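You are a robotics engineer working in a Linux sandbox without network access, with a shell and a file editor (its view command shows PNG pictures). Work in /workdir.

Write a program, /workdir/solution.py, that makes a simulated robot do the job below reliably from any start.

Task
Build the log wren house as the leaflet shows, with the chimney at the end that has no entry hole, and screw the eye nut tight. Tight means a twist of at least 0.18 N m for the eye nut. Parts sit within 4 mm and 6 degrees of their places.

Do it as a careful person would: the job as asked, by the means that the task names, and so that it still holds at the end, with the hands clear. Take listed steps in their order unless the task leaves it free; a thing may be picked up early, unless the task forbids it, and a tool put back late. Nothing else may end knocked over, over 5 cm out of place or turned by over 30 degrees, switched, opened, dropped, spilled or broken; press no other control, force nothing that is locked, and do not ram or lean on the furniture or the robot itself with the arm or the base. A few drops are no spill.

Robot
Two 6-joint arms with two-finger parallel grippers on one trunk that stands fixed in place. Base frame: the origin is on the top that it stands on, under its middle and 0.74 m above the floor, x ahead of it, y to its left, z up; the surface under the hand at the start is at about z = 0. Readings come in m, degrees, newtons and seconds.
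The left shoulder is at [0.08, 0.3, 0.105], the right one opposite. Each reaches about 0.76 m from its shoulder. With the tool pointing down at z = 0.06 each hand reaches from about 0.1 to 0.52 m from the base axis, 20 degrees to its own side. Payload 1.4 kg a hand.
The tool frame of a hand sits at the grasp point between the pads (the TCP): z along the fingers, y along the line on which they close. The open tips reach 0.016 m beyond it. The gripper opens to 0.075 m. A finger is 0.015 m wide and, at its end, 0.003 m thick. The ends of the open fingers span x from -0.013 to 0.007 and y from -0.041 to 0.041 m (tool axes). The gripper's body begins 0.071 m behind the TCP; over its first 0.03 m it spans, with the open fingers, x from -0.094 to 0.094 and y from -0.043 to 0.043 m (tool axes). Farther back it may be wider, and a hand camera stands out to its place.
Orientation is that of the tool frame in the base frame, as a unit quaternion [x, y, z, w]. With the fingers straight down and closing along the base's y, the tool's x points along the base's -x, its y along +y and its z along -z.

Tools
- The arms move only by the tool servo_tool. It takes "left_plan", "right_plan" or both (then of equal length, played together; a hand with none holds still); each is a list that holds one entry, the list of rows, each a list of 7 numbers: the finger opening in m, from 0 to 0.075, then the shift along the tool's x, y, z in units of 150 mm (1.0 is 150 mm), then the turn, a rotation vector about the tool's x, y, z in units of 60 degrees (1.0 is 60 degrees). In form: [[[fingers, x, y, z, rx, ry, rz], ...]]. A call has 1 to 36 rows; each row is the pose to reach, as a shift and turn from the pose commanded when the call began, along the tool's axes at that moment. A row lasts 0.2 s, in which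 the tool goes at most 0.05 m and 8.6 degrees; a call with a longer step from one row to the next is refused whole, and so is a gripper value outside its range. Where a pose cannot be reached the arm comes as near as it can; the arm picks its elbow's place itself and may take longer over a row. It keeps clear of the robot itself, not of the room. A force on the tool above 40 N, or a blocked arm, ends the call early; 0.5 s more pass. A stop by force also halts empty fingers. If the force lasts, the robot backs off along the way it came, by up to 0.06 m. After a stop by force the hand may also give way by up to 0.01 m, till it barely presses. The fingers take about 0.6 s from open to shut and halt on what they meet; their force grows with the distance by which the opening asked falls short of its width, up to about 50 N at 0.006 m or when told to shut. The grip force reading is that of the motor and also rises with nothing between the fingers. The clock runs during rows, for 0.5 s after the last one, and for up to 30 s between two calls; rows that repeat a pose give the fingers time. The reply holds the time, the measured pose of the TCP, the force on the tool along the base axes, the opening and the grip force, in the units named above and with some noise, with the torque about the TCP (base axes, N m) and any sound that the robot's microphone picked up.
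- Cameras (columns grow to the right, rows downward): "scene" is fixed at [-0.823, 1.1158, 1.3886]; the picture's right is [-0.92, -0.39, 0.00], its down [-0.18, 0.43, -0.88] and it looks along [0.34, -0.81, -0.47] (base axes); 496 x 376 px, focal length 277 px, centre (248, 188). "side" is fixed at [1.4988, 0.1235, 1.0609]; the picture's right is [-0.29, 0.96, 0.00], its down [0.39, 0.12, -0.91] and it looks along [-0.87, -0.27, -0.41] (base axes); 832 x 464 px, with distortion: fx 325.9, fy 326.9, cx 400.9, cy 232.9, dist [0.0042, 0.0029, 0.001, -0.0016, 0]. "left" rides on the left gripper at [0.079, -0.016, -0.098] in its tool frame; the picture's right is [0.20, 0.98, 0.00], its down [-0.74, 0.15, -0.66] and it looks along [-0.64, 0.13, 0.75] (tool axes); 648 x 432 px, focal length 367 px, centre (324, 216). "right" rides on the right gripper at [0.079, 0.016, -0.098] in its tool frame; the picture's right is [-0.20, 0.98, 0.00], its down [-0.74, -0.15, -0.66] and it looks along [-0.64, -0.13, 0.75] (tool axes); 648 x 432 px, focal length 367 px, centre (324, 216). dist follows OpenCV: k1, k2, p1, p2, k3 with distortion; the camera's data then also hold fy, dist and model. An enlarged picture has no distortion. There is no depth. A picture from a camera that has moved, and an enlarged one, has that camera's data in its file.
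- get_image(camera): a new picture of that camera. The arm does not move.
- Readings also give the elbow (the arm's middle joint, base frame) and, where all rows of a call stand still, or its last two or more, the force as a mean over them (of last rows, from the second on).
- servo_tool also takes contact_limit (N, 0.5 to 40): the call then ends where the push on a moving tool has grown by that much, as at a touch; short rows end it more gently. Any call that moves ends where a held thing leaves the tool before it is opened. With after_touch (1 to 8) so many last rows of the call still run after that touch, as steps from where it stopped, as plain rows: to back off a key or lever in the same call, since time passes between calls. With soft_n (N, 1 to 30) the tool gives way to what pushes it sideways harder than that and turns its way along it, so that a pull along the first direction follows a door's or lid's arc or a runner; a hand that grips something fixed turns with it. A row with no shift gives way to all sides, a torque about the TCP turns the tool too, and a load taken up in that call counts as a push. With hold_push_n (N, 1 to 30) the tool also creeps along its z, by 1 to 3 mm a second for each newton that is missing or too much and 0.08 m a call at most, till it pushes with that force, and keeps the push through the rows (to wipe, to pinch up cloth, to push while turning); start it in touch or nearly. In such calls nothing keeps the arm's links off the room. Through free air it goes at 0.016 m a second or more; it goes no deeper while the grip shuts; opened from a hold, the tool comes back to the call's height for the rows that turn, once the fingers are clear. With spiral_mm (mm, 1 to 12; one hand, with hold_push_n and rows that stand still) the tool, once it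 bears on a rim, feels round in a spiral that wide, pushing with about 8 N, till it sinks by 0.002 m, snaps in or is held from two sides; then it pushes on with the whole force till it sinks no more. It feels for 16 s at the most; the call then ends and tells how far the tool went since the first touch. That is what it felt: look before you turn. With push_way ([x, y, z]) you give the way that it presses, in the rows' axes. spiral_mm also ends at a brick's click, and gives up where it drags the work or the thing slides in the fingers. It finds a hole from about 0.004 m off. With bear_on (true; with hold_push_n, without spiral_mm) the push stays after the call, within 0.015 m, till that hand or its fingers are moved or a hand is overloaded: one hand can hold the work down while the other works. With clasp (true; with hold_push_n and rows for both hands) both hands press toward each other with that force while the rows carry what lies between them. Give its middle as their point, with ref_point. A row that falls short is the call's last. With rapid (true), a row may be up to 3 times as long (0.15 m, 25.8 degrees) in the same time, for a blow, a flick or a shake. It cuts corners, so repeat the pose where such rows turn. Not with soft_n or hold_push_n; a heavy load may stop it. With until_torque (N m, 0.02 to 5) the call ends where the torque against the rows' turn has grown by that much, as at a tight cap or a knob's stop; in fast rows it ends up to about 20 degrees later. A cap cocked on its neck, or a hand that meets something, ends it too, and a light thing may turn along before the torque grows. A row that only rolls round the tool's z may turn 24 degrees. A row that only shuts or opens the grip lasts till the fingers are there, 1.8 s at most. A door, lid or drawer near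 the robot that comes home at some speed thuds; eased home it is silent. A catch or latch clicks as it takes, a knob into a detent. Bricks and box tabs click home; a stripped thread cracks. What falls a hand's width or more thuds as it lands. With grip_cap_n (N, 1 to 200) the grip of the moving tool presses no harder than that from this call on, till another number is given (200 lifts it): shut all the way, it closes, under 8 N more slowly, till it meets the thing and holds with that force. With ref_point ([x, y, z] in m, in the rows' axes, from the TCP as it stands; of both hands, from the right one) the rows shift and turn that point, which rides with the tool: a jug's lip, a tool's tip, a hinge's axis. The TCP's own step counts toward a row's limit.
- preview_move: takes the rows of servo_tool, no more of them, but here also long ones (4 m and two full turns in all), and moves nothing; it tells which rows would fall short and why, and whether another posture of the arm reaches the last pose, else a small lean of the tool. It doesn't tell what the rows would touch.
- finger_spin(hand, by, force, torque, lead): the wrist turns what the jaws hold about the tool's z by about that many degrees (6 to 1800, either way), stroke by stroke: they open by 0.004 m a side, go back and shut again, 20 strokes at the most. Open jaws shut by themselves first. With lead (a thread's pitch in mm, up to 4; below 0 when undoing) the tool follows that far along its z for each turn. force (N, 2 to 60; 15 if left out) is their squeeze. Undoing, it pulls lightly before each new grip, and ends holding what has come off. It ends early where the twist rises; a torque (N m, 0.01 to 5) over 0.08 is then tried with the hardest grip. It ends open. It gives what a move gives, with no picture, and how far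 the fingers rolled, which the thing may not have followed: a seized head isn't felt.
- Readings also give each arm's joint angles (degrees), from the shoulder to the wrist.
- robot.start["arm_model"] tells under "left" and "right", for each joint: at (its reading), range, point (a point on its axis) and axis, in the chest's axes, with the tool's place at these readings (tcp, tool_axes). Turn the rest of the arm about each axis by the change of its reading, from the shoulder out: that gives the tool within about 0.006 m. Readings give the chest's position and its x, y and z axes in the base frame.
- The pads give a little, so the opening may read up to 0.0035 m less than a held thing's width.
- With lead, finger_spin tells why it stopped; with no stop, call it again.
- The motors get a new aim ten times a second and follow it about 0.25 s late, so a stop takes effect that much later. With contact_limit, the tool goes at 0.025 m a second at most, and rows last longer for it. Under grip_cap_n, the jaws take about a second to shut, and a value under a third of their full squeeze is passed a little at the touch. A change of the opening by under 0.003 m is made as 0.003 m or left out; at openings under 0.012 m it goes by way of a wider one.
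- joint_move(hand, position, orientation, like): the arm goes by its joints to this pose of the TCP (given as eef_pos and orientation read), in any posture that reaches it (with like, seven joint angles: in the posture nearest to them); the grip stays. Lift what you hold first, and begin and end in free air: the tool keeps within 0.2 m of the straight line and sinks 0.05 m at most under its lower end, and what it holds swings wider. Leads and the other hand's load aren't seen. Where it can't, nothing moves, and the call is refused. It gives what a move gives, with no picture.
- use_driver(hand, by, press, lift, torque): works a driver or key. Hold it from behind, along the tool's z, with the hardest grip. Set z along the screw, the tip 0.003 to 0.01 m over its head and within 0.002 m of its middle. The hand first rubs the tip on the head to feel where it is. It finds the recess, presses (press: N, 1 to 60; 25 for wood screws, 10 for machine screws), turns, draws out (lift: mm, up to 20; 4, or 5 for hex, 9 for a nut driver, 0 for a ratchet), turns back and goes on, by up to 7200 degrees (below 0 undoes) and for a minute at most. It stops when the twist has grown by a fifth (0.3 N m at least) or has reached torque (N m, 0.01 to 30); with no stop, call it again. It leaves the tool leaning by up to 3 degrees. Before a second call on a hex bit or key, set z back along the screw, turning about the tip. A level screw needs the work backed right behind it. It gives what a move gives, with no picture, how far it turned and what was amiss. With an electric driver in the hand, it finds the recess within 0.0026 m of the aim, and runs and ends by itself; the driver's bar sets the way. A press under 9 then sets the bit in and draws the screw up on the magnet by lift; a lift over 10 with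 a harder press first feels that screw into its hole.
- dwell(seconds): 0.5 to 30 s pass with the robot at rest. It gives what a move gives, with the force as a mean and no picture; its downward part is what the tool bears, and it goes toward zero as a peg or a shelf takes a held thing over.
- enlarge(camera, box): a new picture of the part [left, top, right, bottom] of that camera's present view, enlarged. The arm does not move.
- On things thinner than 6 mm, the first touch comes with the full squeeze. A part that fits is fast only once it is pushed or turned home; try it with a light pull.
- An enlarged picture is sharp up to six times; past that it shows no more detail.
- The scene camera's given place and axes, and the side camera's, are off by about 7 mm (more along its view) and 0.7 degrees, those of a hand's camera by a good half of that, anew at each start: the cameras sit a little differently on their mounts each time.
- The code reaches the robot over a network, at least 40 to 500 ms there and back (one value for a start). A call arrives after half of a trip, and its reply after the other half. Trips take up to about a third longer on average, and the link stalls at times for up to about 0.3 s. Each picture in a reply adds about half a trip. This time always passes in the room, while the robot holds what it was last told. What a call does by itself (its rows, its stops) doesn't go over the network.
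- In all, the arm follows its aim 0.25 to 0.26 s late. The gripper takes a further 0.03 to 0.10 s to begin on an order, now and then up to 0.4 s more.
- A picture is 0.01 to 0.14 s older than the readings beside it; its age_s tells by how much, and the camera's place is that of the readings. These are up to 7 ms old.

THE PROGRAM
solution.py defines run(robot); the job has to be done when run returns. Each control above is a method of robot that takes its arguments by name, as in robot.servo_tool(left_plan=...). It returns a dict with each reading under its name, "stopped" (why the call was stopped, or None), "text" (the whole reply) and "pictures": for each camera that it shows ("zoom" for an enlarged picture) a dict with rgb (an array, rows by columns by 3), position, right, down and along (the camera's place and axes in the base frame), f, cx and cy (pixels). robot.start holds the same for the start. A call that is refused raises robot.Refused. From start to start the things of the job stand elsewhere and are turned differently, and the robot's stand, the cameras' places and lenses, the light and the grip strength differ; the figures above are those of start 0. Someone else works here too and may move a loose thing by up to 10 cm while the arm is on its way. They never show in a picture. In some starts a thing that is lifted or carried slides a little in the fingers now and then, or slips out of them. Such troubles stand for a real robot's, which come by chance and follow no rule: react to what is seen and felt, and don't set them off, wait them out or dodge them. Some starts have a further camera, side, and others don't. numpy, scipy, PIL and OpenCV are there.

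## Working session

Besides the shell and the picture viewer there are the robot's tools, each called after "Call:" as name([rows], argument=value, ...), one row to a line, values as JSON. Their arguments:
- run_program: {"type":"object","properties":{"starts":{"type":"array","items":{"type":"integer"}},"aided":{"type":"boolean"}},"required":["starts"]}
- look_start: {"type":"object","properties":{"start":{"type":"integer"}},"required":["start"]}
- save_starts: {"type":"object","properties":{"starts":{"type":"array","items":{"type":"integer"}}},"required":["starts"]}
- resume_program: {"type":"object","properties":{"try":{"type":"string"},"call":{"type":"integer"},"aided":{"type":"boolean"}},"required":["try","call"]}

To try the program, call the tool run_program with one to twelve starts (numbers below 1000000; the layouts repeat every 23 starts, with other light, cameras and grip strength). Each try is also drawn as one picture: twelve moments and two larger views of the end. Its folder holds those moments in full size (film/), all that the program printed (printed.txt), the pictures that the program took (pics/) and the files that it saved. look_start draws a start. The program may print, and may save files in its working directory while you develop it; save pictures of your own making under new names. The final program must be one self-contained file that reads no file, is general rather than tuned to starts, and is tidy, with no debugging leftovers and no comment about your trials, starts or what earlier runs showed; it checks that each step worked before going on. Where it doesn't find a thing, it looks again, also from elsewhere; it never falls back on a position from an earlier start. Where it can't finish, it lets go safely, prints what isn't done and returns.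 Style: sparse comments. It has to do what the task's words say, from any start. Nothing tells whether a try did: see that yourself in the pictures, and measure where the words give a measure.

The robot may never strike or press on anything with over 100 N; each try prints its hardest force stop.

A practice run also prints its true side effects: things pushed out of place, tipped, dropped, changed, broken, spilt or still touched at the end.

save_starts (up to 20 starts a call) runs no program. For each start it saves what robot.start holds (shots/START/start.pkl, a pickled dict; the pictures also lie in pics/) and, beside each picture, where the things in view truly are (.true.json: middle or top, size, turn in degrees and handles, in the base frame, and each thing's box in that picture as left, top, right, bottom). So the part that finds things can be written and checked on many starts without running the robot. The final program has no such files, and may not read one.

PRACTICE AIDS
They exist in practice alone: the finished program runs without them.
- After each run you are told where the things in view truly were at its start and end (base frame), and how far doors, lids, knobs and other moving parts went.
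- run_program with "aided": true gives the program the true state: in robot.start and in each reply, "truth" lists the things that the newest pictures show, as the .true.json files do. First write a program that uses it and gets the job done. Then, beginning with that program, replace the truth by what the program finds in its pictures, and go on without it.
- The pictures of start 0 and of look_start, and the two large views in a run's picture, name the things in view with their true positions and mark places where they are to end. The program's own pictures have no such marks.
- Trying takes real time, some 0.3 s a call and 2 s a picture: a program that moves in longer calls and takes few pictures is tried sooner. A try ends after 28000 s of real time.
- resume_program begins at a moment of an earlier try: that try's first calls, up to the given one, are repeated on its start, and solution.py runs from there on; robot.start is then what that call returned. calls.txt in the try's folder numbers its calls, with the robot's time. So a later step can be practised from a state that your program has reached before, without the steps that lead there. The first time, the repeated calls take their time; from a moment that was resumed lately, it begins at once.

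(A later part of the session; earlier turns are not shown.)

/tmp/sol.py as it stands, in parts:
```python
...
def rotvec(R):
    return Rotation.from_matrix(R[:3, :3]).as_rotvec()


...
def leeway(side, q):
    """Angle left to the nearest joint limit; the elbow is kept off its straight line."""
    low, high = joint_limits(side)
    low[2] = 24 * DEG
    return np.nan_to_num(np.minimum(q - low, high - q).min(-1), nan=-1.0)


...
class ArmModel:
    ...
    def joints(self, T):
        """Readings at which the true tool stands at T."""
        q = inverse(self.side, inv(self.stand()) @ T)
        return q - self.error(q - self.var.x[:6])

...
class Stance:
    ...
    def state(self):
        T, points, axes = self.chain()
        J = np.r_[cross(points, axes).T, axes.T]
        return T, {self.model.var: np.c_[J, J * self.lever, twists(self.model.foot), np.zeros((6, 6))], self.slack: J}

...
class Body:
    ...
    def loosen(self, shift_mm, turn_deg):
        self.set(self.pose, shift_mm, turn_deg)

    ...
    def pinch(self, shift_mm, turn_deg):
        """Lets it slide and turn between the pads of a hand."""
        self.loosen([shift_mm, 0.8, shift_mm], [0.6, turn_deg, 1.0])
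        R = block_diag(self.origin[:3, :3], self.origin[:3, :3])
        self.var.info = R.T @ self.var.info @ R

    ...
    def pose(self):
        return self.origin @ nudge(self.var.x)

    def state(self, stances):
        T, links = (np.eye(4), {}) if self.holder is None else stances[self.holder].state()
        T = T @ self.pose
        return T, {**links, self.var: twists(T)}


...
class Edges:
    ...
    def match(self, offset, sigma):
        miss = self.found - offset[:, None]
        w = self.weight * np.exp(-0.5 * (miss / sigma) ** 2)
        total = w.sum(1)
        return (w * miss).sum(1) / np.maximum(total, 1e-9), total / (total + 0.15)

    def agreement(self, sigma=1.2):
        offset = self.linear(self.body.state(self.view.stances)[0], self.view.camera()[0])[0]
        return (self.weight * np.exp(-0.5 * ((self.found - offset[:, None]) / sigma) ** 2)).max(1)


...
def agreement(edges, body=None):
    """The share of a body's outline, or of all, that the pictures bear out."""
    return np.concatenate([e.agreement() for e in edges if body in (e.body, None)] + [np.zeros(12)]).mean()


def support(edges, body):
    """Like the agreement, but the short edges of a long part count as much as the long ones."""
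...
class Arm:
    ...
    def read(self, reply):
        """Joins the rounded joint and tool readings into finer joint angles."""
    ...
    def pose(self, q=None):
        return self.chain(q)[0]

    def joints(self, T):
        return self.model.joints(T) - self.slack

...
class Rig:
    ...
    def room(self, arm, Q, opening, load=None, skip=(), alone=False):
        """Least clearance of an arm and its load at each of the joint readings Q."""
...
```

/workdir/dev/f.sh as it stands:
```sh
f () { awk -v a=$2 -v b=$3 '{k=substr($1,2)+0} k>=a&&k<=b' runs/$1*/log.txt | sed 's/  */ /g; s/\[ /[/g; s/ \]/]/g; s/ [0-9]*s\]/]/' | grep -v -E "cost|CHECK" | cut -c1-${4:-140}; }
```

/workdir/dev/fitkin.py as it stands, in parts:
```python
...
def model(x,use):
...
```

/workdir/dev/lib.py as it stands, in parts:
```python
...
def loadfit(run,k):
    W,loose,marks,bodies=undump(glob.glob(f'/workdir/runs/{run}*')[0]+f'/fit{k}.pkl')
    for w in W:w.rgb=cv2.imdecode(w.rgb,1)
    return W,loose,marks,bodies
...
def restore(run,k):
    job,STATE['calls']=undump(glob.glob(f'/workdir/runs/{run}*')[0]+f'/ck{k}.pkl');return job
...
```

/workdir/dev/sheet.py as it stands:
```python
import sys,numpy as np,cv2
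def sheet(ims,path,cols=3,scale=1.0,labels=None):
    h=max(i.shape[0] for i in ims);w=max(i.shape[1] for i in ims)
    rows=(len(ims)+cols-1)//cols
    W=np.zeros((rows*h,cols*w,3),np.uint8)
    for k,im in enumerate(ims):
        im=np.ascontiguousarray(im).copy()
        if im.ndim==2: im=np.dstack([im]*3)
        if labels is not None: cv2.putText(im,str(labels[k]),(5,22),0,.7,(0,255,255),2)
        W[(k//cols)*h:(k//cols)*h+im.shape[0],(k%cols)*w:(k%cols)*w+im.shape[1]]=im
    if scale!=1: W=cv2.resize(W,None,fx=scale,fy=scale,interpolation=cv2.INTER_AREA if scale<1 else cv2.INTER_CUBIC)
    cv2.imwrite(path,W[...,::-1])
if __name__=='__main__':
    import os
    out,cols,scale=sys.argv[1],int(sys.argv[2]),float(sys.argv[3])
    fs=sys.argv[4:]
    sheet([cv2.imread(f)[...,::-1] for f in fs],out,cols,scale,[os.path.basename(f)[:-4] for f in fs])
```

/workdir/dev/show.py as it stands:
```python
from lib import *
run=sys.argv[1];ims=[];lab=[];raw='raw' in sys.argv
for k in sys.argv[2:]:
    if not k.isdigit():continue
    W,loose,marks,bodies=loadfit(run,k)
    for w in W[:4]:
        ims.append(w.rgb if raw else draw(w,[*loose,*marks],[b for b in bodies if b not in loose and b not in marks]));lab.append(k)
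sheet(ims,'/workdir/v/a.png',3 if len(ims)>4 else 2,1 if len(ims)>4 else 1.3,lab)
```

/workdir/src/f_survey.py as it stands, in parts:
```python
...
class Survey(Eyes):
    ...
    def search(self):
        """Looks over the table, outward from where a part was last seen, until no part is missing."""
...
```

```bash
cd /workdir; grep -n "def measure" -A22 snap/a37/f_look.py; grep -n "def inspect" -A22 snap/a37/h_house.py; grep -n "def accept" -A10 snap/a37/h_house.py
cat > dev/t57.py <<'E'
from lib import *
run=sys.argv[1]
for k in sys.argv[2:]:
    W,loose,marks,bodies=loadfit(run,k)
    if not marks:
        marks=[b for b in bodies if b.aim is not None or b.kind in('base','cleats')]
    base=next(b for b in marks if b.kind=='base');built=[b for b in marks if b.aim is not None]
    old={b:b.pose for b in marks}
    shown=loose+marks;others=[b for b in bodies if b not in shown]
    e=fit(W,shown,[Var([1.])],others,(1.2,))
    s0={b:support(e,b) for b in shown}
    for b in built:b.loosen([2.5,2.5,.4],[.7,.3,1.])
    for b in loose:
        if b.holder:b.pinch(2,2)
    st=W[0].stances
    e=fit(W,shown,[b.var for b in shown]+[st[v.side].slack for v in W],others,(8,4,2.2,1.2))
    print(k,'held',[(round(s0[b],2),round(support(e,b),2),b.var.x[:3]*1e3) for b in loose],'base',s0[base],support(e,base),base.var.x[:3]*1e3)
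    for i,b in list(enumerate(built))[-6:]:
        print('  ',i,b.kind,'%.2f %.2f'%(s0[b],support(e,b)),'n',sum(x.count for x in e if x.body is b),'move',(b.pose-old[b])[:3,3]*1e3,rotvec(b.pose@inv(old[b]))/DEG,'in base',(inv(base.pose)@b.pose)[:3,3]*1e3)
E
cd dev; python t57.py 038_start75 335 342 350 366
```

```text
55:    def measure(self, views, loose, marks=(), reaches=(3.0, 1.2), learn=True):
56-        """Fits the loose bodies to the views; with landmarks, the arms' own errors as well."""
57-        shown, stances = [*loose, *marks], views[0].stances
58-        arms = [self.arms[side] for side in {v.side for v in views}] if marks else []
59-        free = [b.var for b in shown] + [stances[arm.side].slack for arm in arms] + [arm.model.var for arm in arms if learn]
60-        edges = fit(views, shown, free, [b for b in self.bodies if b not in shown], reaches)
61-        scores = {b: agreement(edges, b) for b in shown}
62-        note("measure", self, views, loose, marks, scores)
63-        for arm in arms if learn else ():
64-            arm.slack = stances[arm.side].slack.x
65-            arm.model.var.commit()
66-        return scores
19:    def inspect(self, arm, body, touching=False):
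20-        """Where both cameras show a part to be among those of the house, and how sure that is."""
21-        other, stances = self.arms[-arm.side], self.stances(0.35 if touching else 0.1)
22-        points = put(body.state(stances)[0], body.shape.balls)
23-        views = [self.shoot(arm, stances), self.shoot(other, stances, np.r_[points, points - 25 * MM * EZ])]
24-        score = self.measure(views, [body], self.marks(), (4, 2.2, 1.2), learn=not touching)[body]
25-        return body.state(stances)[0], score
26-
27-    def watch(self, arm, body, keep=True):
28-        """Has the other hand's camera look at a part from the side."""
29-        points = put(body.state(self.stances())[0], body.shape.balls)
30-        near = 0.16 + 0.7 * body.shape.radius
31-        return any(self.face(self.arms[-arm.side], points, (near, near + more), rise, [body], keep)
32-                   for more, rise in ((0.1, (12, 40)), (0.2, (0, 60))))
33-
34-    def lower(self, arm, target):
35-        """Rehearses the way down until it ends right over the place, then presses on; tells if the hand sank."""
36-        body = arm.held
37-        engage = HOLDS[body.kind].engage
38-
39-        def tool(height):
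40-            return target @ shift(*-self.drift, height) @ inv(body.pose)
41-
108:    def accept(self, body, aim):
109-        body.askew, body.aim, self.doubt = False, aim, 0.0
110-        self.built.append(body)
111-
112-    def wall(self, course, sign, flip):
113-        """Place of a log or gable: by the plan, drawn toward the notches of the logs below."""
114-        spot = (sign * 0.055, 0, math.pi / 2 + flip) if course % 2 else (0, sign * 0.055, flip)
115-        T = self.base.pose @ flat(*spot, DIM["sill_z"] * MM + min(course, 6) * COURSE)
116-        if course == 1:
117-            return T
118-        notches = np.array([put(inv(T) @ b.pose, (s * 0.055, 0, 0)) for s in (1, -1)
335 held [(0.71, 0.71, array([-0.14,  0.01, -0.03]))] base 0.4425362281910592 0.5809853673043511 [-0.19  0.33  0.  ]
   4 log 0.64 0.66 n 43 move [ 0.68 -0.42  0.07] [0.03 0.06 0.05] in base [-55.82  -0.51  50.77]
   5 log 0.59 0.63 n 57 move [ 0.38 -0.29 -0.13] [0.05 0.01 0.5 ] in base [53.24 -0.94 50.13]
   6 log 0.69 0.69 n 158 move [ 0.52 -0.72  0.15] [ 0.05 -0.14 -0.38] in base [-1.55 54.13 62.44]
   7 log 0.61 0.70 n 80 move [ 1.4  -0.08 -0.1 ] [ 0.03 -0.07  0.21] in base [ -0.74 -55.67  62.37]
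   8 log 0.70 0.72 n 273 move [ 0.66 -0.18 -0.14] [ 0.06 -0.48  0.26] in base [-55.7   -0.39  73.63]
   9 log 0.73 0.73 n 257 move [ 0.36  0.23 -0.18] [-0.07 -0.05  0.  ] in base [54.07 -0.   73.66]
342 held [(0.71, 0.74, array([ 0.66,  0.08, -0.58]))] base 0.43036882193885473 0.5168218996409512 [-0.33 -0.05  0.  ]
   4 log 0.47 0.64 n 56 move [ 2.76 -2.94  0.32] [ 0.12 -0.02 -0.22] in base [-53.19  -2.08  50.68]
   5 log 0.56 0.63 n 87 move [-0.21 -1.29  0.05] [ 0.17 -0.05 -0.65] in base [52.85 -1.57 50.33]
   6 log 0.50 0.73 n 170 move [ 3.73 -2.73  0.42] [0.07 0.06 0.06] in base [ 2.37 52.87 62.25]
   7 log 0.58 0.60 n 65 move [ 3.27 -0.98 -0.18] [-0.02 -0.13  0.32] in base [  1.26 -56.73  62.25]
   8 log 0.43 0.68 n 256 move [ 2.29 -3.26 -0.27] [ 0.1  -0.5   0.32] in base [-51.22  -2.82  73.63]
   9 log 0.52 0.71 n 283 move [ 4.59 -1.92 -0.2 ] [ 0.21 -0.05 -0.31] in base [58.11 -2.55 73.8 ]
350 held [(0.67, 0.72, array([ 0.98,  0.19, -1.1 ]))] base 0.3699907301469464 0.1261895971743985 [-0.22 -0.11  0.  ]
   4 log 0.53 0.73 n 174 move [ 4.08 -4.21  0.7 ] [ 0.04 -0.04 -0.14] in base [ 3.38 51.48 62.45]
   5 log 0.38 0.72 n 254 move [ 3.66 -4.16 -0.03] [ 0.28 -0.6   0.17] in base [-50.31  -4.19  73.86]
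   6 log 0.49 0.65 n 59 move [ 3.49 -3.3   0.31] [ 0.12  0.01 -0.24] in base [-52.32  -2.48  50.71]
   7 log 0.63 0.60 n 70 move [ 4.28 -1.67 -0.09] [ 0.01 -0.13  0.21] in base [  1.91 -57.68  62.46]
   8 log 0.53 0.65 n 27 move [ 2.63 -0.92 -0.17] [ 0.   -0.05  0.1 ] in base [-53.54  -0.89  28.12]
   9 log 0.36 0.00 n 0 move [0. 0. 0.] [0. 0. 0.] in base [ -1.61 -55.95  39.18]
366 held [(0.78, 0.78, array([-0.43, -0.11, -0.28]))] base 0.5618565237174412 0.5810612877893 [-0.37 -0.04  0.  ]
   4 log 0.54 0.65 n 85 move [-4.   -2.14 -0.14] [-0.11  0.01  0.12] in base [-62.43  -3.58  50.21]
   5 log 0.53 0.71 n 132 move [ 1.72 -2.52  0.06] [-0.09 -0.12 -0.29] in base [56.36 -2.64 50.68]
   6 log 0.50 0.77 n 191 move [ 4.69 -1.85  0.26] [-0.02  0.19 -0.07] in base [ 3.86 51.16 62.12]
   7 log 0.49 0.72 n 201 move [ 5.79 -1.74  0.47] [-0.39  0.12 -0.21] in base [  3.81 -58.24  62.22]
   8 log 0.29 0.74 n 390 move [ 5.64 -6.33 -0.28] [-0.23 -0.21  0.46] in base [-50.82  -4.73  74.37]
   9 log 0.47 0.71 n 238 move [ 4.79 -3.7  -0.3 ] [-0.08  0.13 -0.31] in base [58.79 -4.21 73.7 ]
```

```bash
cd /workdir; cat dev/sum.py; ls runs/038_start70 | grep -v "^fit\|^ck\|^search" ; cat runs/038_start70/printed.txt | head -20; grep -n "def marks" -A8 snap/a37/*.py; cat dev/stress.py
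```

```text
import sys,re,glob
import numpy as np
for d in sorted(glob.glob(f'/workdir/runs/{sys.argv[1]}*')):
    print('==',d[14:]);L=open(d+'/log.txt').read().split('\n');reh=pk=0;on=False;last=''
    for l in L:
        on=on or 'CHECKPOINT' in l or len(sys.argv)>2
        if not on:
            if re.search('Traceback|Error|Setback',l):print(l[:170])
            continue
        if 'rehearse' in l:reh+=1
        elif 'peck' in l:pk+=1
        elif ' PLAN ' in l:last=re.sub(r' +',' ',l);reh=pk=0;last=' '.join(last.split(' ')[3:5])+(' L' if 'left' in l else ' R')
        elif 'PLACED' in l:print(f"{last} r{reh}p{pk} {l.split()[5]}{l.split()[0]}]",end='; ')
        elif re.search('SETBACK|LOST|STOPPED|DETOUR|RELAY|FOUND|TEXT|Error|NUT dwell',l):print('\n  ',re.sub(' +',' ',l)[:130],end='')
    print('\n  end',[l for l in L if l.startswith('[')][-1][:14])
calls.txt
film
film.png
log.txt
pics
printed.txt
solution.py
survey.pkl
snap/a37/h_house.py:12:    def marks(self):
snap/a37/h_house.py-13-        """The house so far, each part free to have shifted within its play."""
snap/a37/h_house.py-14-        for body in self.built:
snap/a37/h_house.py-15-            body.loosen([0.5, 0.5, 0.15], [0.6 if body.kind in ("plain", "entry") else 0.15, 0.15, 0.3])
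snap/a37/h_house.py-16-        self.base.loosen([0.5, 0.5, 0.01], [0.01, 0.01, 0.2])
snap/a37/h_house.py-17-        return [self.cleats, self.base, *self.built]
snap/a37/h_house.py-18-
snap/a37/h_house.py-19-    def inspect(self, arm, body, touching=False):
snap/a37/h_house.py-20-        """Where both cameras show a part to be among those of the house, and how sure that is."""
"""Dev only: lets parts fall near their place, to practise finding them again."""
from lib import *
import lib
class Done(Exception):pass
def stress(job,chance,stop=99,seed=None):
    rng=np.random.default_rng(seed)
    def place(self,arm,aim):
        body=arm.held
        if rng.random()<chance(len(self.built)):
            for _ in range(200):
                off=np.r_[rng.normal(size=2)*rng.choice([.012,.035,.06]),HOLDS[body.kind].rise+rng.uniform(0,.05)]
                T=aim();T=shift(T[:3,3]+off)@turn(rng.normal(size=3)*(4,4,20)*DEG)@frame(T[:3,:3])@inv(body.pose);q=arm.model.joints(T)
                if leeway(arm.side,q)>DEG and self.room(arm,q[None],.06,arm.load(),alone=True)[0]>.012:break
            self.go(arm,T);say('DROP',len(self.built),body.kind,off*1e3)
            self.grip(arm,min(OPEN,float(arm.opening)+.03),hold=3);arm.slipped=True;self.halt_if(arm,None)
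        Builder.place(self,arm,aim)
        if len(self.built)>=stop:raise Done
    Job.place=place
    try:job.work()
    except Done:say('DONE')
    except (Setback,job.robot.Refused) as e:say('GAVE UP',e)
    job.finish()
```

```bash
cd /workdir; for r in runs/037_* runs/038_*; do echo $r pecks $(grep -c " peck " $r/log.txt) placed $(grep -c "PLACED" $r/log.txt) plans $(grep -c " PLAN " $r/log.txt); done; python - <<'E'
import re,glob
import numpy as np
for r in sorted(glob.glob('/workdir/runs/03[478]_*')):
    kind=None;out=[];n=0
    for l in open(r+'/log.txt'):
        m=re.search(r'\] (PLAN|DETOUR) (\d+) (\w+)',l)
        if m:
            if kind:out.append(f'{kind}:{n}')
            kind=m.group(2)+m.group(3)[0] if m.group(1)=='PLAN' else None;n=0
        if ' peck ' in l:n+=1
    if kind:out.append(f'{kind}:{n}')
    print(r[-12:],' '.join(o for o in out if not o.endswith(':1') and not o.endswith(':0')),'|',sum(o.endswith(':1') for o in out))
E
```

```text
runs/037_start48 pecks 59 placed 22 plans 31
runs/037_start49 pecks 21 placed 19 plans 22
runs/037_start51 pecks 39 placed 21 plans 21
runs/037_start54 pecks 45 placed 14 plans 23
runs/037_start63 pecks 25 placed 19 plans 19
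runs/037_start65 pecks 25 placed 19 plans 19
runs/038_start69 pecks 18 placed 15 plans 17
runs/038_start70 pecks 28 placed 12 plans 20
runs/038_start72 pecks 38 placed 16 plans 22
runs/038_start74 pecks 24 placed 7 plans 19
runs/038_start75 pecks 22 placed 10 plans 12
runs/038_start77 pecks 24 placed 19 plans 32
runs/038_start78 pecks 18 placed 14 plans 21
runs/038_start80 pecks 29 placed 14 plans 20
s/034_start0  | 0
/037_start48 10l:2 18n:12 18n:12 18n:12 | 21
/037_start49 1l:2 18n:2 | 17
/037_start51 0l:2 2l:6 3l:2 7l:2 16r:12 | 15
/037_start54 3l:2 14r:5 14r:12 3l:12 | 14
/037_start63 8l:2 11l:6 | 17
/037_start65 12p:2 18n:6 | 17
/038_start69 4l:2 6l:2 8l:2 | 12
/038_start70 5l:2 7l:3 8l:5 9l:4 10l:7 | 7
/038_start72 11l:3 13p:2 14r:12 11l:6 12e:3 | 12
/038_start74 2l:2 3l:2 4l:4 7l:12 | 4
/038_start75 10l:12 | 10
/038_start77 0l:2 4l:2 12p:3 17c:2 | 15
/038_start78 5l:2 6l:2 8l:2 9l:2 | 10
/038_start80 0l:2 3l:2 4l:2 14r:12 | 11
```

```bash
cd /workdir; source dev/f.sh; grep -n "PLAN 14" runs/038_start80/log.txt runs/038_start72/log.txt | cut -c1-220; f 038_start80 560 640 170 | grep -v "settle\|d=\[0. 0. 0.\] \[0" | head -70
```

```text
runs/038_start80/log.txt:547:[577 1172s] PLAN 14 roof [ 0.22  0.27 -0.  ] left [-1.  0. 23.] lean 0.00 roll 0.00 [284.51 -26.8  120.15] [-39.14   8.97  99.62  46.42 -26.93 -48.15]
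runs/038_start80/log.txt:651:[683 1393s] PLAN 14 roof [ 0.22 -0.44 -0.  ] right [-1.  0. 23.] lean 0.00 roll 0.00 [ 281.54 -125.1   120.1 ] [ 12.84  -2.12 110.41  62.63  35.58  19.5 ]
runs/038_start72/log.txt:396:[475 824s] PLAN 14 roof [0.27 0.43 0.  ] left [ 1.  0. 23.] lean 0.00 roll 0.00 [335.07 123.12 120.08] [-12.16   8.61  98.89  62.62 -36.06 -12.13]
[560] regard 0.80 [-0.46 0.01 -0.19] [0.11 0.48 0.03]
[567] fit entry 0.82 d=[1.02 0.19 -0.11] [-0.09 -0.51 0.01] | marks 0.55 [-0.2 -0.07 -0.04 -0. -0.11 -0.03] [-0.05 0.01 -0.02 -0.1 -0.05 0.]
[568] rehearse [-1.51 -0.44 6.58] [0.08 0.4 -0.16] [-0.09 0.03 0.03 0.29 0.2 0.18] [0. 0.]
[569] rehearse [-0.7 -0.85 5.82] [-0.16 0.59 -0.02] [-0.12 0.2 -0.07 0.46 0.17 -0.03] [-1. -0.3]
[570] rehearse [-0.88 0.64 8.25] [-0.14 0.45 0.17] [0.09 0.09 -0.44 0.8 0.12 -0.03] [-1.28 -0.64]
[571] peck [0.2 0.33 -0.59] [0.01 0.08 0.21] [0.03 -0.2 -0.67 0.9 0.13 -0.14]
[573] fit entry 0.82 d=[0.1 -0.02 0.01] [-0.12 0.04 -0.16] | marks 0.57 [-0.18 -0.22 -0.02 0.01 0.03 -0.09] [0.03 0.04 -0.03 -0.09 0.06 0.1]
[573] misfit [0.05 0.96 0.18 0.05 0.76 0.33] [0.04 0.08 0.1]
[577] fit entry 0.82 d=[0.68 0.92 0.38] [-0.03 0.06 0.04] | marks 0.55 [-0.15 -0.09 -0.05 -0.01 -0.03 -0.03] [0.03 0. -0.01 0.01 0.08 0.04]
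[577] PLACED entry 0 0.82 [230.37 -75.39 85.86]
[577] misfit [0.53 0.91 0.33 0.53 0.79 0.43] [-0.03 0.06 0.06]
[577] PLAN 14 roof [0.22 0.27 -0.] left [-1. 0. 23.] lean 0.00 roll 0.00 [284.51 -26.8 120.15] [-39.14 8.97 99.62 46.42 -26.93 -48.15]
[581] fit roof 0.85 d=[1.25 0.6 -0.03] [0.12 0.14 -0.02] |
[585] grip roof 13.20 [-0.54 0.33 0.16]
[587] regard 0.68 [-1.32 0.03 0.12] [-0.41 -0.3 -0.14]
[593] fit roof 0.75 d=[0.26 0.13 0.22] [0.3 0.11 -0.02] | marks 0.39 [-0.01 -0.14 -0.05 0.08 -0.07 -0.] [0.02 0.02 0.01 -0.07 0.02 0.01]
[594] rehearse [-0.54 -1.71 13.12] [-0.19 0.17 0.21] [0.15 -0.14 0.26 -0.05 0.2 -0.05] [0. 0.]
[595] rehearse [0.45 -0.77 13.77] [-0.28 0.2 0.21] [0.11 -0.29 0.3 0.11 0.3 -0.06] [-0.36 -1.14]
[596] peck [-1.49 2.97 5.37] [0.48 0.68 -0.09] [0.29 -0.67 -0.07 -0.05 0.03 -0.03]
[597] down [-1.05 3.99 1.31]
[599] fit roof 0.70 d=[-0.95 0.03 0.25] [0.11 3.27 -0.09] | marks 0.38 [0.17 -0.67 0.05 0.17 -0.01 0.3] [0.46 0.21 0.06 -0.32 0.13 -0.12]
[599] regard 0.70 [0.01 -0. -0.] [0.01 0. -0.]
[599] misfit [-1.55 2.16 1.74 -1.29 3.36 9.18] [0.97 3.87 -0.66]
[602] fit roof 0.73 d=[1.18 0.05 -0.07] [-0.25 0.06 0.05] | marks 0.30 [-0.07 -0.18 -0.06 0.14 -0.05 0.02] [0.2 0.03 0. -0.07 0.15 -0.02]
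[603] rehearse [-0.23 -0.91 13.77] [-0.3 0.09 0.18] [0.23 -0.08 0.08 0.27 0.19 0.12] [-0.36 -1.14]
[604] rehearse [0.06 0.87 13.73] [-0.37 0.19 0.15] [0. -0.04 -0.19 0.35 0.39 -0.11] [-0.45 -1.5]
[605] rehearse [0.69 -0.36 13.93] [-0.45 0.1 0.32] [0.07 -0.16 0.03 0.42 0.36 -0.15] [-0.43 -1.25]
[606] peck [3.65 1.1 7.4] [-0.07 -0.74 0.94] [0.42 -0.51 -0.42 1.79 -0.64 -0.18]
[609] fit roof 0.72 d=[0.13 0.03 0.23] [0.09 0.01 0.17] | marks 0.32 [0.14 -0.26 -0.05 0.31 -0.03 -0.01] [0.26 -0.03 -0.04 -0.05 0.25 -0.]
[610] rehearse [0.52 -0.52 13.83] [-0.28 0.13 0.2] [0.13 -0.23 0.21 0.19 0.24 -0.02] [-0.43 -1.25]
[611] peck [2.41 0.25 8.54] [0.01 -0.29 0.35] [0.58 -0.82 -0.22 1.57 -0.42 0.38]
[616] fit roof 0.66 d=[-0.12 -0.06 0.07] [0.21 -0.09 -0.04] | marks 0.32 [0.24 -0.27 -0.1 0.19 -0.05 -0.02] [0.05 -0.03 -0.1 -0.08 0.22 0.14]
[616] regard 0.66 [0.01 0. 0.01] [0.01 -0. 0.]
[617] rehearse [0.29 -0.44 12.6] [-0.36 0.18 -0.08] [-0.02 -0.07 0.17 0.02 0.39 0.11] [-0.43 -1.25]
[618] peck [2.98 -0.15 8.3] [-0.29 -0.53 0.36] [0.5 -0.6 -0.53 2.05 -0.35 0.48]
[621] fit roof 0.69 d=[-0.03 -0. -0.04] [0.1 0.04 -0.01] | marks 0.31 [0.28 -0.29 -0.08 0.29 0.02 0.02] [0.07 -0. -0.1 -0.13 0.21 0.14]
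[621] regard 0.69 [-0.05 -0. 0.] [0.01 -0. -0.01]
[622] rehearse [0.09 -0.37 13.55] [-0.36 -0.03 0.22] [0.15 0.06 -0.12 0.43 0.18 0.07] [-0.43 -1.25]
[623] peck [2.22 0.09 8.82] [-0.1 -0.52 0.47] [0.66 -0.59 -0.56 2. -0.53 0.48]
[626] fit roof 0.70 d=[0.13 0.03 0.01] [-0.18 -0.09 0.01] | marks 0.35 [0.27 -0.25 -0.13 0.12 -0.03 -0.01] [0.07 -0. -0.11 -0.13 0.21 0.15]
[626] regard 0.69 [-0. 0. 0.] [-0.01 -0. 0.]
[627] rehearse [0.06 0.51 13.9] [-0.17 -0.09 -0.01] [0.15 0.1 -0.28 0.47 0.01 0.26] [-0.43 -1.25]
[628] peck [2.08 0.96 8.23] [0.12 -0.55 0.29] [0.61 -0.52 -0.57 1.75 -0.7 0.54]
[633] fit roof 0.70 d=[-0.25 -0.04 -0.17] [0.12 -0.15 0.01] | marks 0.25 [0.15 -0.08 -0.05 0.08 -0.06 -0.04] [0.11 -0.02 -0.04 -0.01 0.15 0.08]
[633] regard 0.75 [-0.86 0.02 -0.] [-0.01 -0.08 -0.05]
[633] fit roof 0.72 d=[1.09 0.02 -0.09] [-0.22 0.04 0.02] | marks 0.28 [0.2 -0.19 -0.12 0.07 -0.03 -0.03] [0.27 0.03 -0.03 -0.14 0.24 0.03]
[634] rehearse [0.03 0.22 13.49] [-0.28 0.02 -0.] [0.09 0.07 -0.18 0.36 0.19 0.18] [-0.43 -1.25]
[635] peck [2.41 1.01 8.81] [-0.03 -0.24 0.02] [0.47 -0.76 -0.51 1.76 -0.31 0.59]
[638] fit roof 0.71 d=[-0.07 -0.02 0.21] [-0.12 0.26 0.02] | marks 0.31 [0.2 -0.29 -0.13 0.19 -0.04 -0.01] [0.33 0.05 -0.06 -0.22 0.3 0.]
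[638] regard 0.71 [-0.02 0. 0.] [-0.01 0. 0.01]
[639] rehearse [0.38 0.62 13.81] [-0.17 -0.16 -0.04] [0.11 0.12 -0.29 0.5 -0.02 0.28] [-0.43 -1.25]
[640] peck [2.16 1.17 8.81] [0.19 -0.39 0.11] [0.59 -0.68 -0.5 1.69 -0.61 0.63]
```

```bash
cd /workdir; python dev/show.py 038_start80 593 602 609; cd dev; python t57.py 038_start80 593 602 609
```

```text
593 held [(0.75, 0.74, array([ 0.94, -0.03, -0.08]))] base 0.651696511602868 0.6928196370492834 [-0.33  0.03  0.  ]
   8 log 0.00 0.00 n 0 move [0. 0. 0.] [0. 0. 0.] in base [-55.74  -0.65  73.9 ]
   9 log 0.53 0.56 n 35 move [-0.08  0.13 -0.  ] [-0.01 -0.01 -0.  ] in base [52.77 -0.36 74.03]
   10 log 0.67 0.71 n 69 move [ 0.32 -0.9   0.04] [-0.04 -0.06 -0.02] in base [-0.14 54.08 85.17]
   11 log 0.75 0.76 n 79 move [-0.02 -0.59  0.12] [-0.09 -0.02  0.22] in base [ -0.7  -55.63  86.03]
   12 plain 0.82 0.83 n 178 move [ 0.62  0.26 -0.45] [ 0.14 -0.18  0.16] in base [54.91  0.43 85.37]
   13 entry 0.86 0.86 n 188 move [-0.05 -0.72 -0.05] [-0.15 -0.06 -0.02] in base [-54.43  -1.54  85.81]
602 held [(0.73, 0.75, array([-0.21, -0.05,  0.05]))] base 0.6473499778727164 0.6581315894440256 [-0.01  0.09  0.  ]
   8 log 0.04 0.00 n 0 move [0. 0. 0.] [0. 0. 0.] in base [-55.98  -0.8   73.88]
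   9 log 0.29 0.45 n 38 move [ 0.84 -0.11 -0.01] [ 0.01 -0.01 -0.63] in base [53.81 -0.51 74.16]
   10 log 0.24 0.78 n 67 move [ 3.38 -4.94 -0.14] [ 0.    0.14 -0.76] in base [ 1.72 49.98 84.95]
   11 log 0.30 0.76 n 80 move [ 0.4  -8.03  0.01] [-0.08 -0.01 -0.32] in base [ -0.92 -60.55  86.15]
   12 plain 0.39 0.79 n 195 move [ 1.27 -4.97 -0.38] [ 0.06 -1.43 -1.46] in base [56.06 -5.89 85.63]
   13 entry 0.82 0.85 n 184 move [ 0.61 -1.74  0.12] [-0.2  -0.1  -0.29] in base [-53.5   -4.03  85.72]
609 held [(0.72, 0.74, array([-0.33, -0.07, -0.28]))] base 0.6592642595584576 0.6444278075918175 [-0.16  0.12  0.  ]
   8 log 0.00 0.00 n 0 move [0. 0. 0.] [0. 0. 0.] in base [-55.91  -0.74  73.9 ]
   9 log 0.41 0.42 n 36 move [ 0.44 -2.63 -0.08] [-0.03  0.   -0.41] in base [53.4  -3.21 74.01]
   10 log 0.60 0.73 n 64 move [ 1.14 -3.55 -0.14] [ 0.05  0.03 -0.05] in base [ 0.52 49.57 84.42]
   11 log 0.32 0.76 n 75 move [ 0.36 -9.29  0.01] [-0.09 -0.03  0.25] in base [ -0.69 -61.47  86.22]
   12 plain 0.59 0.85 n 197 move [ 0.59 -2.87 -0.22] [ 0.16 -0.84 -0.15] in base [55.95 -5.83 85.57]
   13 entry 0.74 0.84 n 176 move [ 0.35 -3.24  0.02] [-0.15 -0.08 -0.28] in base [-54.2   -6.26  85.47]
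```

View /workdir/v/a.png

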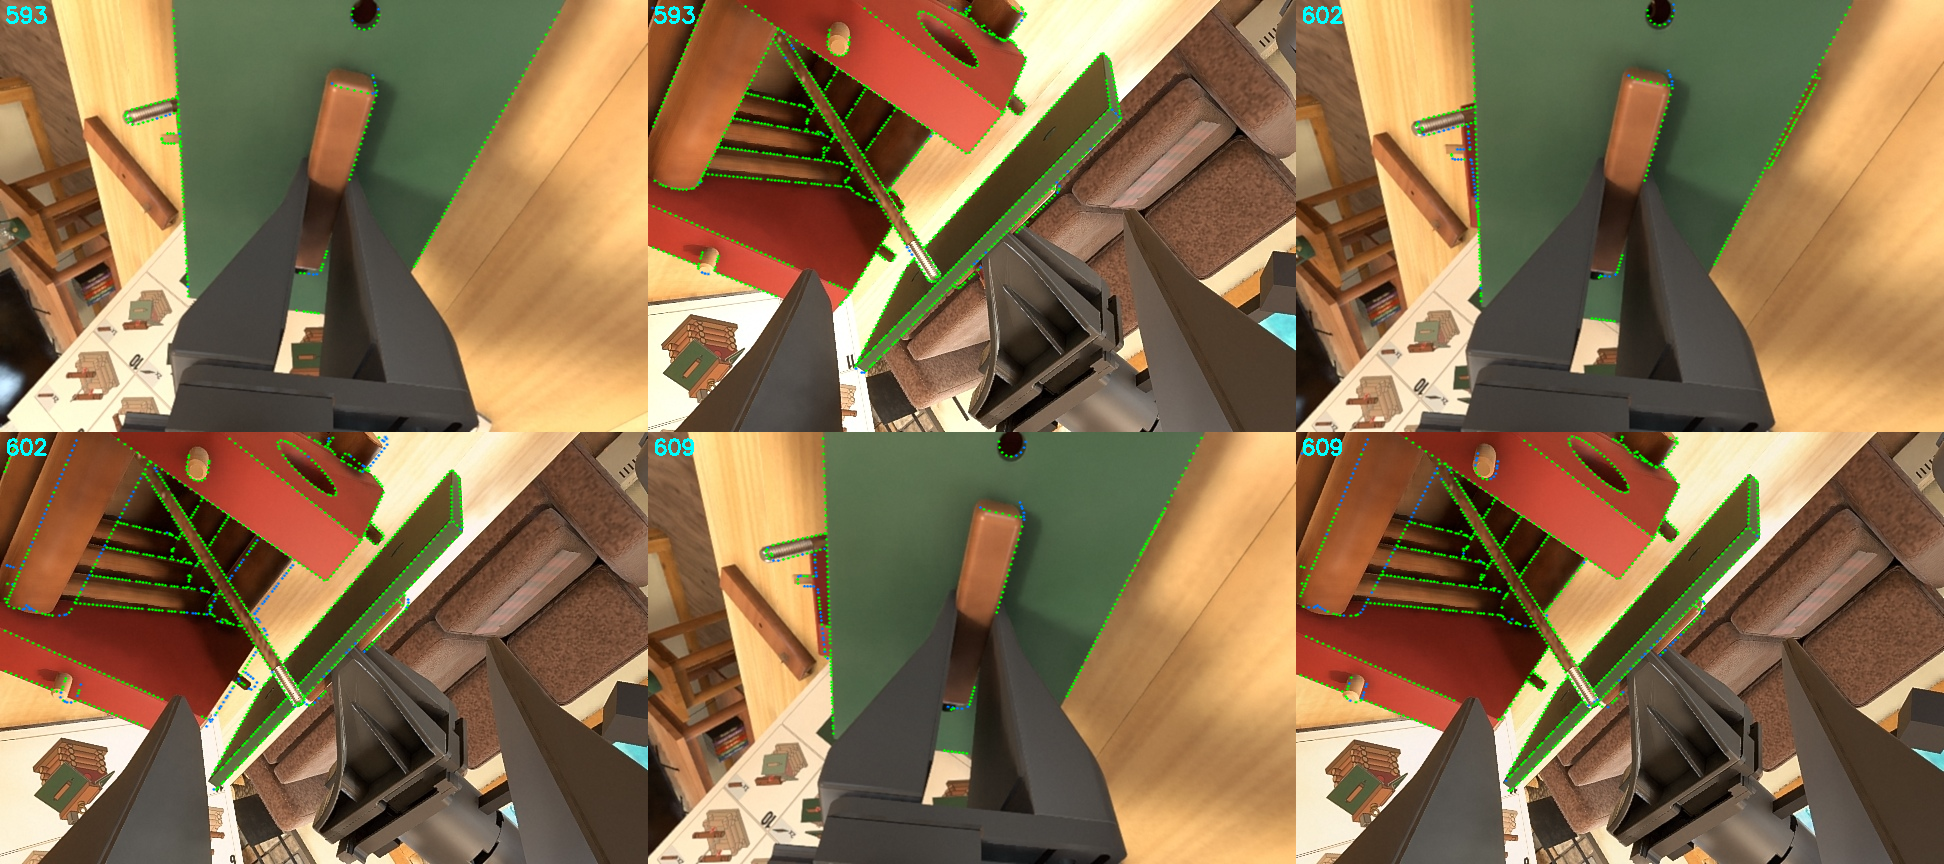

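```bash
cd /workdir/dev; cat > t58.py <<'E'
from lib import *
import re
def variant(run,k,sig,reaches):
    W,loose,marks,bodies=loadfit(run,k)
    if not marks or len(W)!=2:return None
    base=marks[1];built=marks[2:]
    for b in built:b.var.x=b.var.x*0
    for b in built:b.loosen([sig,sig,.3],[.7 if b.kind in('plain','entry') else .2,.2,sig*.45])
    shown=loose+marks;others=[b for b in bodies if b not in shown];st=W[0].stances
    if loose[0].holder:loose[0].pinch(2.5,3)
    for s in st.values():s.slack.x=s.slack.x*0
    e=fit(W,shown,[b.var for b in shown]+[st[v.side].slack for v in W]+[st[v.side].model.var for v in W],others,reaches)
    T=loose[0].state(st)[0];n=len(built);top=built[max(n//2*2-2,0):n//2*2] if n<14 else built[12:14]
    return loose[0].kind,np.array([(inv(T)@b.pose)[:3,3]*1e3 for b in top]),np.array([support(e,b) for b in top+loose]),agreement(e)
for run in sys.argv[1:]:
    L=open(glob.glob(f'/workdir/runs/{run}*')[0]+'/log.txt').read().split('\n')
    ks=[];first=False
    for i,l in enumerate(L):
        if ' PLAN ' in l:first=True
        if 'rehearse' in l and first:
            first=False;ks.append(int(re.match(r'\[(\d+)',l).group(1))-1)
    for k in ks[2:]:
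        try:a,b,c=[variant(run,k,*v) for v in ((.6,(4,2.2,1.2)),(1.2,(7,4,2.2,1.2)),(2.2,(8,4,2.2,1.2)))]
        except FileNotFoundError:continue
        if a:print(run,k,a[0],a[2],b[2],c[2],'%.3f %.3f %.3f'%(a[3],b[3],c[3]),np.abs(a[1]-b[1]).max(0),np.abs(a[1]-c[1]).max(0),flush=True)
E
(python t58.py 038_start77 > /tmp/o1 &  python t58.py 038_start80 038_start72 > /tmp/o2; wait); cat /tmp/o1 /tmp/o2
```

```text
038_start77 195 log [0.8  0.78 0.75] [0.81 0.79 0.74] [0.8  0.79 0.74] 0.795 0.797 0.795 [0.08 0.15 0.13] [0.08 0.14 0.13]
038_start77 240 log [0.78 0.73 0.72] [0.78 0.74 0.72] [0.78 0.73 0.72] 0.793 0.795 0.794 [0.02 0.1  0.01] [0.01 0.17 0.03]
038_start77 312 log [0.77 0.73 0.71] [0.77 0.75 0.71] [0.77 0.75 0.71] 0.759 0.764 0.764 [0.15 0.02 0.04] [0.19 0.   0.08]
038_start77 338 log [0.8  0.78 0.79] [0.8  0.78 0.78] [0.8  0.78 0.79] 0.803 0.810 0.813 [0.02 0.05 0.05] [0.02 0.01 0.01]
038_start77 364 log [0.81 0.79 0.75] [0.81 0.79 0.75] [0.82 0.79 0.76] 0.808 0.812 0.811 [0.04 0.06 0.14] [0.05 0.04 0.11]
038_start77 390 log [0.77 0.77 0.79] [0.77 0.78 0.79] [0.77 0.76 0.79] 0.823 0.828 0.827 [0.04 0.04 0.03] [0.05 0.02 0.03]
038_start77 416 log [0.75 0.79 0.74] [0.75 0.78 0.74] [0.75 0.78 0.74] 0.796 0.798 0.798 [0.12 0.03 0.06] [0.13 0.01 0.04]
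038_start77 438 log [0.79 0.76 0.75] [0.78 0.76 0.76] [0.78 0.76 0.76] 0.809 0.811 0.811 [0.04 0.21 0.04] [0.04 0.29 0.06]
038_start77 465 log [0.81 0.76 0.79] [0.81 0.76 0.79] [0.82 0.76 0.79] 0.810 0.818 0.819 [0.03 0.08 0.01] [0.04 0.08 0.03]
038_start77 491 plain [0.78 0.62 0.79] [0.78 0.62 0.78] [0.78 0.62 0.78] 0.795 0.795 0.797 [0.02 0.07 0.04] [0.1  0.05 0.04]
038_start77 580 entry [0.75 0.72 0.78] [0.76 0.72 0.78] [0.76 0.72 0.77] 0.797 0.811 0.811 [0.04 0.16 0.09] [0.16 0.22 0.1 ]
038_start77 661 roof [0.73 0.79 0.75] [0.78 0.83 0.75] [0.79 0.83 0.75] 0.789 0.810 0.810 [0.11 1.79 0.14] [0.07 2.1  0.14]
038_start77 862 ridge [0.58 0.62 0.83] [0.62 0.62 0.83] [0.62 0.63 0.84] 0.788 0.792 0.788 [0.5  0.23 0.04] [0.7  0.29 0.06]
038_start77 1036 chimney [0.   0.   0.72] [0.   0.   0.73] [0.   0.   0.72] 0.638 0.626 0.633 [0.3  0.24 0.07] [0.05 0.37 0.05]
038_start77 1072 nut [0.   0.16 0.75] [0.   0.33 0.75] [0.   0.33 0.75] 0.595 0.677 0.682 [1.51 1.49 0.53] [1.96 1.12 0.38]
038_start80 118 log [0.73 0.74 0.8 ] [0.73 0.74 0.8 ] [0.73 0.74 0.8 ] 0.789 0.787 0.786 [0.06 0.05 0.04] [0.08 0.06 0.04]
038_start80 144 log [0.8  0.75 0.74] [0.8  0.76 0.74] [0.8  0.76 0.75] 0.782 0.784 0.785 [0.04 0.2  0.13] [0.01 0.2  0.13]
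038_start80 177 log [0.75 0.73 0.76] [0.73 0.73 0.76] [0.73 0.74 0.75] 0.804 0.803 0.803 [0.05 0.01 0.04] [0.05 0.03 0.03]
038_start80 209 log [0.75 0.66 0.72] [0.75 0.71 0.73] [0.75 0.69 0.72] 0.767 0.779 0.775 [0.03 0.22 0.08] [0.15 0.3  0.07]
038_start80 235 log [0.77 0.76 0.73] [0.77 0.75 0.73] [0.77 0.75 0.73] 0.793 0.794 0.798 [0.02 0.02 0.04] [0.03 0.02 0.05]
038_start80 261 log [0.78 0.71 0.79] [0.77 0.71 0.8 ] [0.78 0.71 0.8 ] 0.794 0.801 0.804 [0.05 0.01 0.02] [0.04 0.02 0.04]
038_start80 287 log [0.75 0.74 0.74] [0.75 0.74 0.74] [0.75 0.73 0.74] 0.780 0.783 0.784 [0.07 0.06 0.04] [0.08 0.06 0.02]
038_start80 313 log [0.77 0.75 0.72] [0.79 0.74 0.73] [0.79 0.74 0.73] 0.796 0.809 0.811 [0.19 0.04 0.02] [0.18 0.01 0.03]
038_start80 339 log [0.79 0.77 0.73] [0.8  0.77 0.74] [0.81 0.77 0.73] 0.803 0.810 0.814 [0.04 0.12 0.03] [0.03 0.14 0.03]
038_start80 363 log [0.69 0.65 0.76] [0.69 0.69 0.76] [0.69 0.69 0.77] 0.783 0.795 0.799 [0.56 0.16 0.24] [1.13 0.18 0.4 ]
038_start80 390 plain [0.76 0.64 0.8 ] [0.76 0.65 0.81] [0.76 0.66 0.81] 0.798 0.805 0.809 [0.54 0.14 0.15] [1.07 0.25 0.28]
038_start80 567 entry [0.7  0.76 0.81] [0.7  0.77 0.81] [0.7  0.78 0.81] 0.824 0.836 0.836 [0.11 0.08 0.09] [0.4  0.14 0.05]
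038_start80 593 roof [0.82 0.86 0.73] [0.82 0.86 0.74] [0.81 0.86 0.74] 0.828 0.835 0.838 [0.17 0.18 0.04] [0.16 0.43 0.05]
038_start72 115 log [0.75 0.76 0.77] [0.76 0.76 0.77] [0.76 0.76 0.77] 0.789 0.790 0.790 [0.04 0.1  0.09] [0.03 0.09 0.09]
038_start72 141 log [0.77 0.76 0.74] [0.77 0.75 0.74] [0.77 0.75 0.74] 0.758 0.755 0.756 [0.05 0.08 0.15] [0.04 0.11 0.12]
038_start72 218 log [0.7  0.75 0.81] [0.71 0.75 0.81] [0.71 0.75 0.81] 0.797 0.798 0.799 [0.05 0.04 0.02] [0.05 0.06 0.01]
038_start72 244 log [0.74 0.71 0.75] [0.74 0.71 0.74] [0.74 0.71 0.74] 0.777 0.775 0.776 [0.04 0.09 0.06] [0.06 0.21 0.02]
038_start72 320 log [0.73 0.74 0.73] [0.72 0.75 0.73] [0.73 0.75 0.73] 0.779 0.773 0.774 [0.05 0.06 0.14] [0.06 0.08 0.1 ]
038_start72 347 log [0.75 0.76 0.79] [0.75 0.76 0.78] [0.75 0.76 0.78] 0.796 0.801 0.804 [0.02 0.05 0.02] [0.04 0.07 0.04]
038_start72 415 entry [0.76 0.72 0.76] [0.75 0.73 0.75] [0.74 0.73 0.75] 0.784 0.787 0.788 [0.19 0.02 0.09] [0.17 0.04 0.16]
038_start72 458 plain [0.81 0.53 0.8 ] [0.82 0.53 0.81] [0.82 0.53 0.81] 0.801 0.807 0.808 [0.06 0.04 0.03] [0.22 0.07 0.05]
038_start72 491 roof [0.76 0.77 0.73] [0.79 0.76 0.72] [0.79 0.76 0.8 ] 0.810 0.816 0.829 [0.08 0.87 0.19] [0.5  1.35 0.35]
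038_start72 762 log [0.44 0.67 0.75] [0.75 0.71 0.76] [0.76 0.7  0.77] 0.662 0.774 0.780 [1.08 4.04 0.79] [1.16 4.21 0.94]
038_start72 1067 entry [0.56 0.79 0.81] [0.71 0.81 0.82] [0.74 0.81 0.81] 0.753 0.798 0.816 [2.25 1.56 0.55] [2.64 1.84 0.61]
```

```bash
cd /workdir/dev; ls ../runs/038_start75 | grep "^ck" | sort -V | tail -2; cat > t59.py <<'E'
from lib import *
run='038_start75'
k=max(int(os.path.basename(f)[2:-4]) for f in glob.glob(f'/workdir/runs/{run}/ck*.pkl'))
job=restore(run,k)
W,loose,marks,bodies=loadfit(run,429)
body=loose[0];arm=job.arms[body.holder];job.bodies=bodies;arm.held=body
job.base=next(b for b in bodies if b.kind=='base')
print(body.pose,arm.grasp)
for roll,pitch in RESTS['log']:
    spots=np.concatenate([job.spots(body,30,(s*roll,pitch)) for s in (1,-1)])
    tools=spots@inv(body.pose);Q=arm.model.joints(tools)
    print(len(spots),np.sort(leeway(arm.side,Q))[-8:]/DEG,tools[:3,2,2],tools[:3,2,3])
    ok=leeway(arm.side,Q)>0
    if ok.any():print(job.room(arm,Q[ok],.036,skip=[body],alone=True)*1e3)
E
python t59.py
```

```text
ck292.pkl
ck317.pkl
[[-0.69 -0.01 -0.72 -0.02]
 [ 0.    1.   -0.02  0.  ]
 [ 0.72 -0.02 -0.69  0.03]
 [ 0.    0.    0.    1.  ]] 23
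60 [37.47 38.99 39.05 51.4  52.21 55.37 67.13 68.93] [-0.69 -0.69 -0.69] [0.02 0.02 0.02]
[ -8.05 -16.89   0.25   0.26   0.46  -4.04 -45.36   0.04 -15.09  -5.84 -18.94   0.34   0.04   0.32   0.11   0.34   0.16   0.31   0.55   0.06   0.32   0.27   0.27   0.02   0.03   0.14  -5.26   0.23]
60 [13.41 13.56 13.69 15.19 15.56 15.57 17.31 24.02] [-0.02 -0.02 -0.02] [0.01 0.01 0.01]
[-51.6  -32.71 -46.75 -91.92 -90.53 -49.59 -86.76 -91.86 -89.86 -90.47 -91.29 -50.63 -37.1  -52.05 -48.36]
```

```bash
cd /workdir; grep -h -B5 "sits badly" runs/038_*/log.txt | cut -c1-260 | sed 's/  */ /g'; grep -h " regard" runs/038_*/log.txt | sed 's/  */ /g; s/\[ /[/g' | awk '{print $4}' | sort -n | awk '{a[NR]=$1} END{print NR, a[int(NR*.02)+1], a[int(NR*.05)], a[int(NR*.1)],a[int(NR*.25)],a[int(NR*.5)],a[int(NR*.75)]}'
```

```text
[360 646s] fit log 0.73 d=[ 1.12 -0.47 0.01] [-0.03 0.09 -0.38] |
[364 652s] grip log 20.00 [-1.57 -2.26 2.66]
[366 654s] settle log [0.5 0.69 0.54 0.71 0.52 0.51 0.45 0.73 0.57]
[366 654s] regard 0.73 [23.07 -2.59 -1.72] [ 0.34 3.75 -1.31]
[366 654s] fit log 0.73 d=[0. 0. 0.] [0. 0. 0.] |
[366 654s] SETBACK the log sits badly in the hand
--
[381 683s] fit roof 0.66 d=[ 0.16 -0.6 -0.14] [0.28 0.06 0.28] entry 0.61 d=[0.37 1.46 0.02] [0.02 0.02 0.18] |0.46
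[385 689s] grip log 20.00 [0.5 0.72 0.46]
[387 691s] settle log [0.51 0.61 0.51 0.54 0.52 0.5 0.48 0.49 0.49 0.79]
[387 691s] regard 0.79 [-21.24 -0.85 0.52] [0.02 0.16 0.01]
[387 691s] fit log 0.79 d=[0. 0. 0.] [0. 0. 0.] |
[387 691s] SETBACK the log sits badly in the hand
--
[208 530s] fit log 0.56 d=[0.1 0.26 0.03] [ 0.01 -0.09 -0.04] log 0.81 d=[ 0.43 -0.53 -0.01] [ 0.02 -0.01 -0.23] |0.81 0.79
[212 537s] grip log 20.30 [ 0.53 -0.63 0.12]
[214 539s] settle log [0.58 0.58 0.46 0.54 0.44 0.54 0.41 0.42 0.45 0.83]
[214 539s] regard 0.83 [-22.76 0.78 0.25] [0.04 0.07 0.11]
[214 539s] fit log 0.83 d=[0. 0. 0.] [0. 0. 0.] |
[214 539s] SETBACK the log sits badly in the hand
382 0.58 0.61 0.63 0.68 0.72 0.79
```

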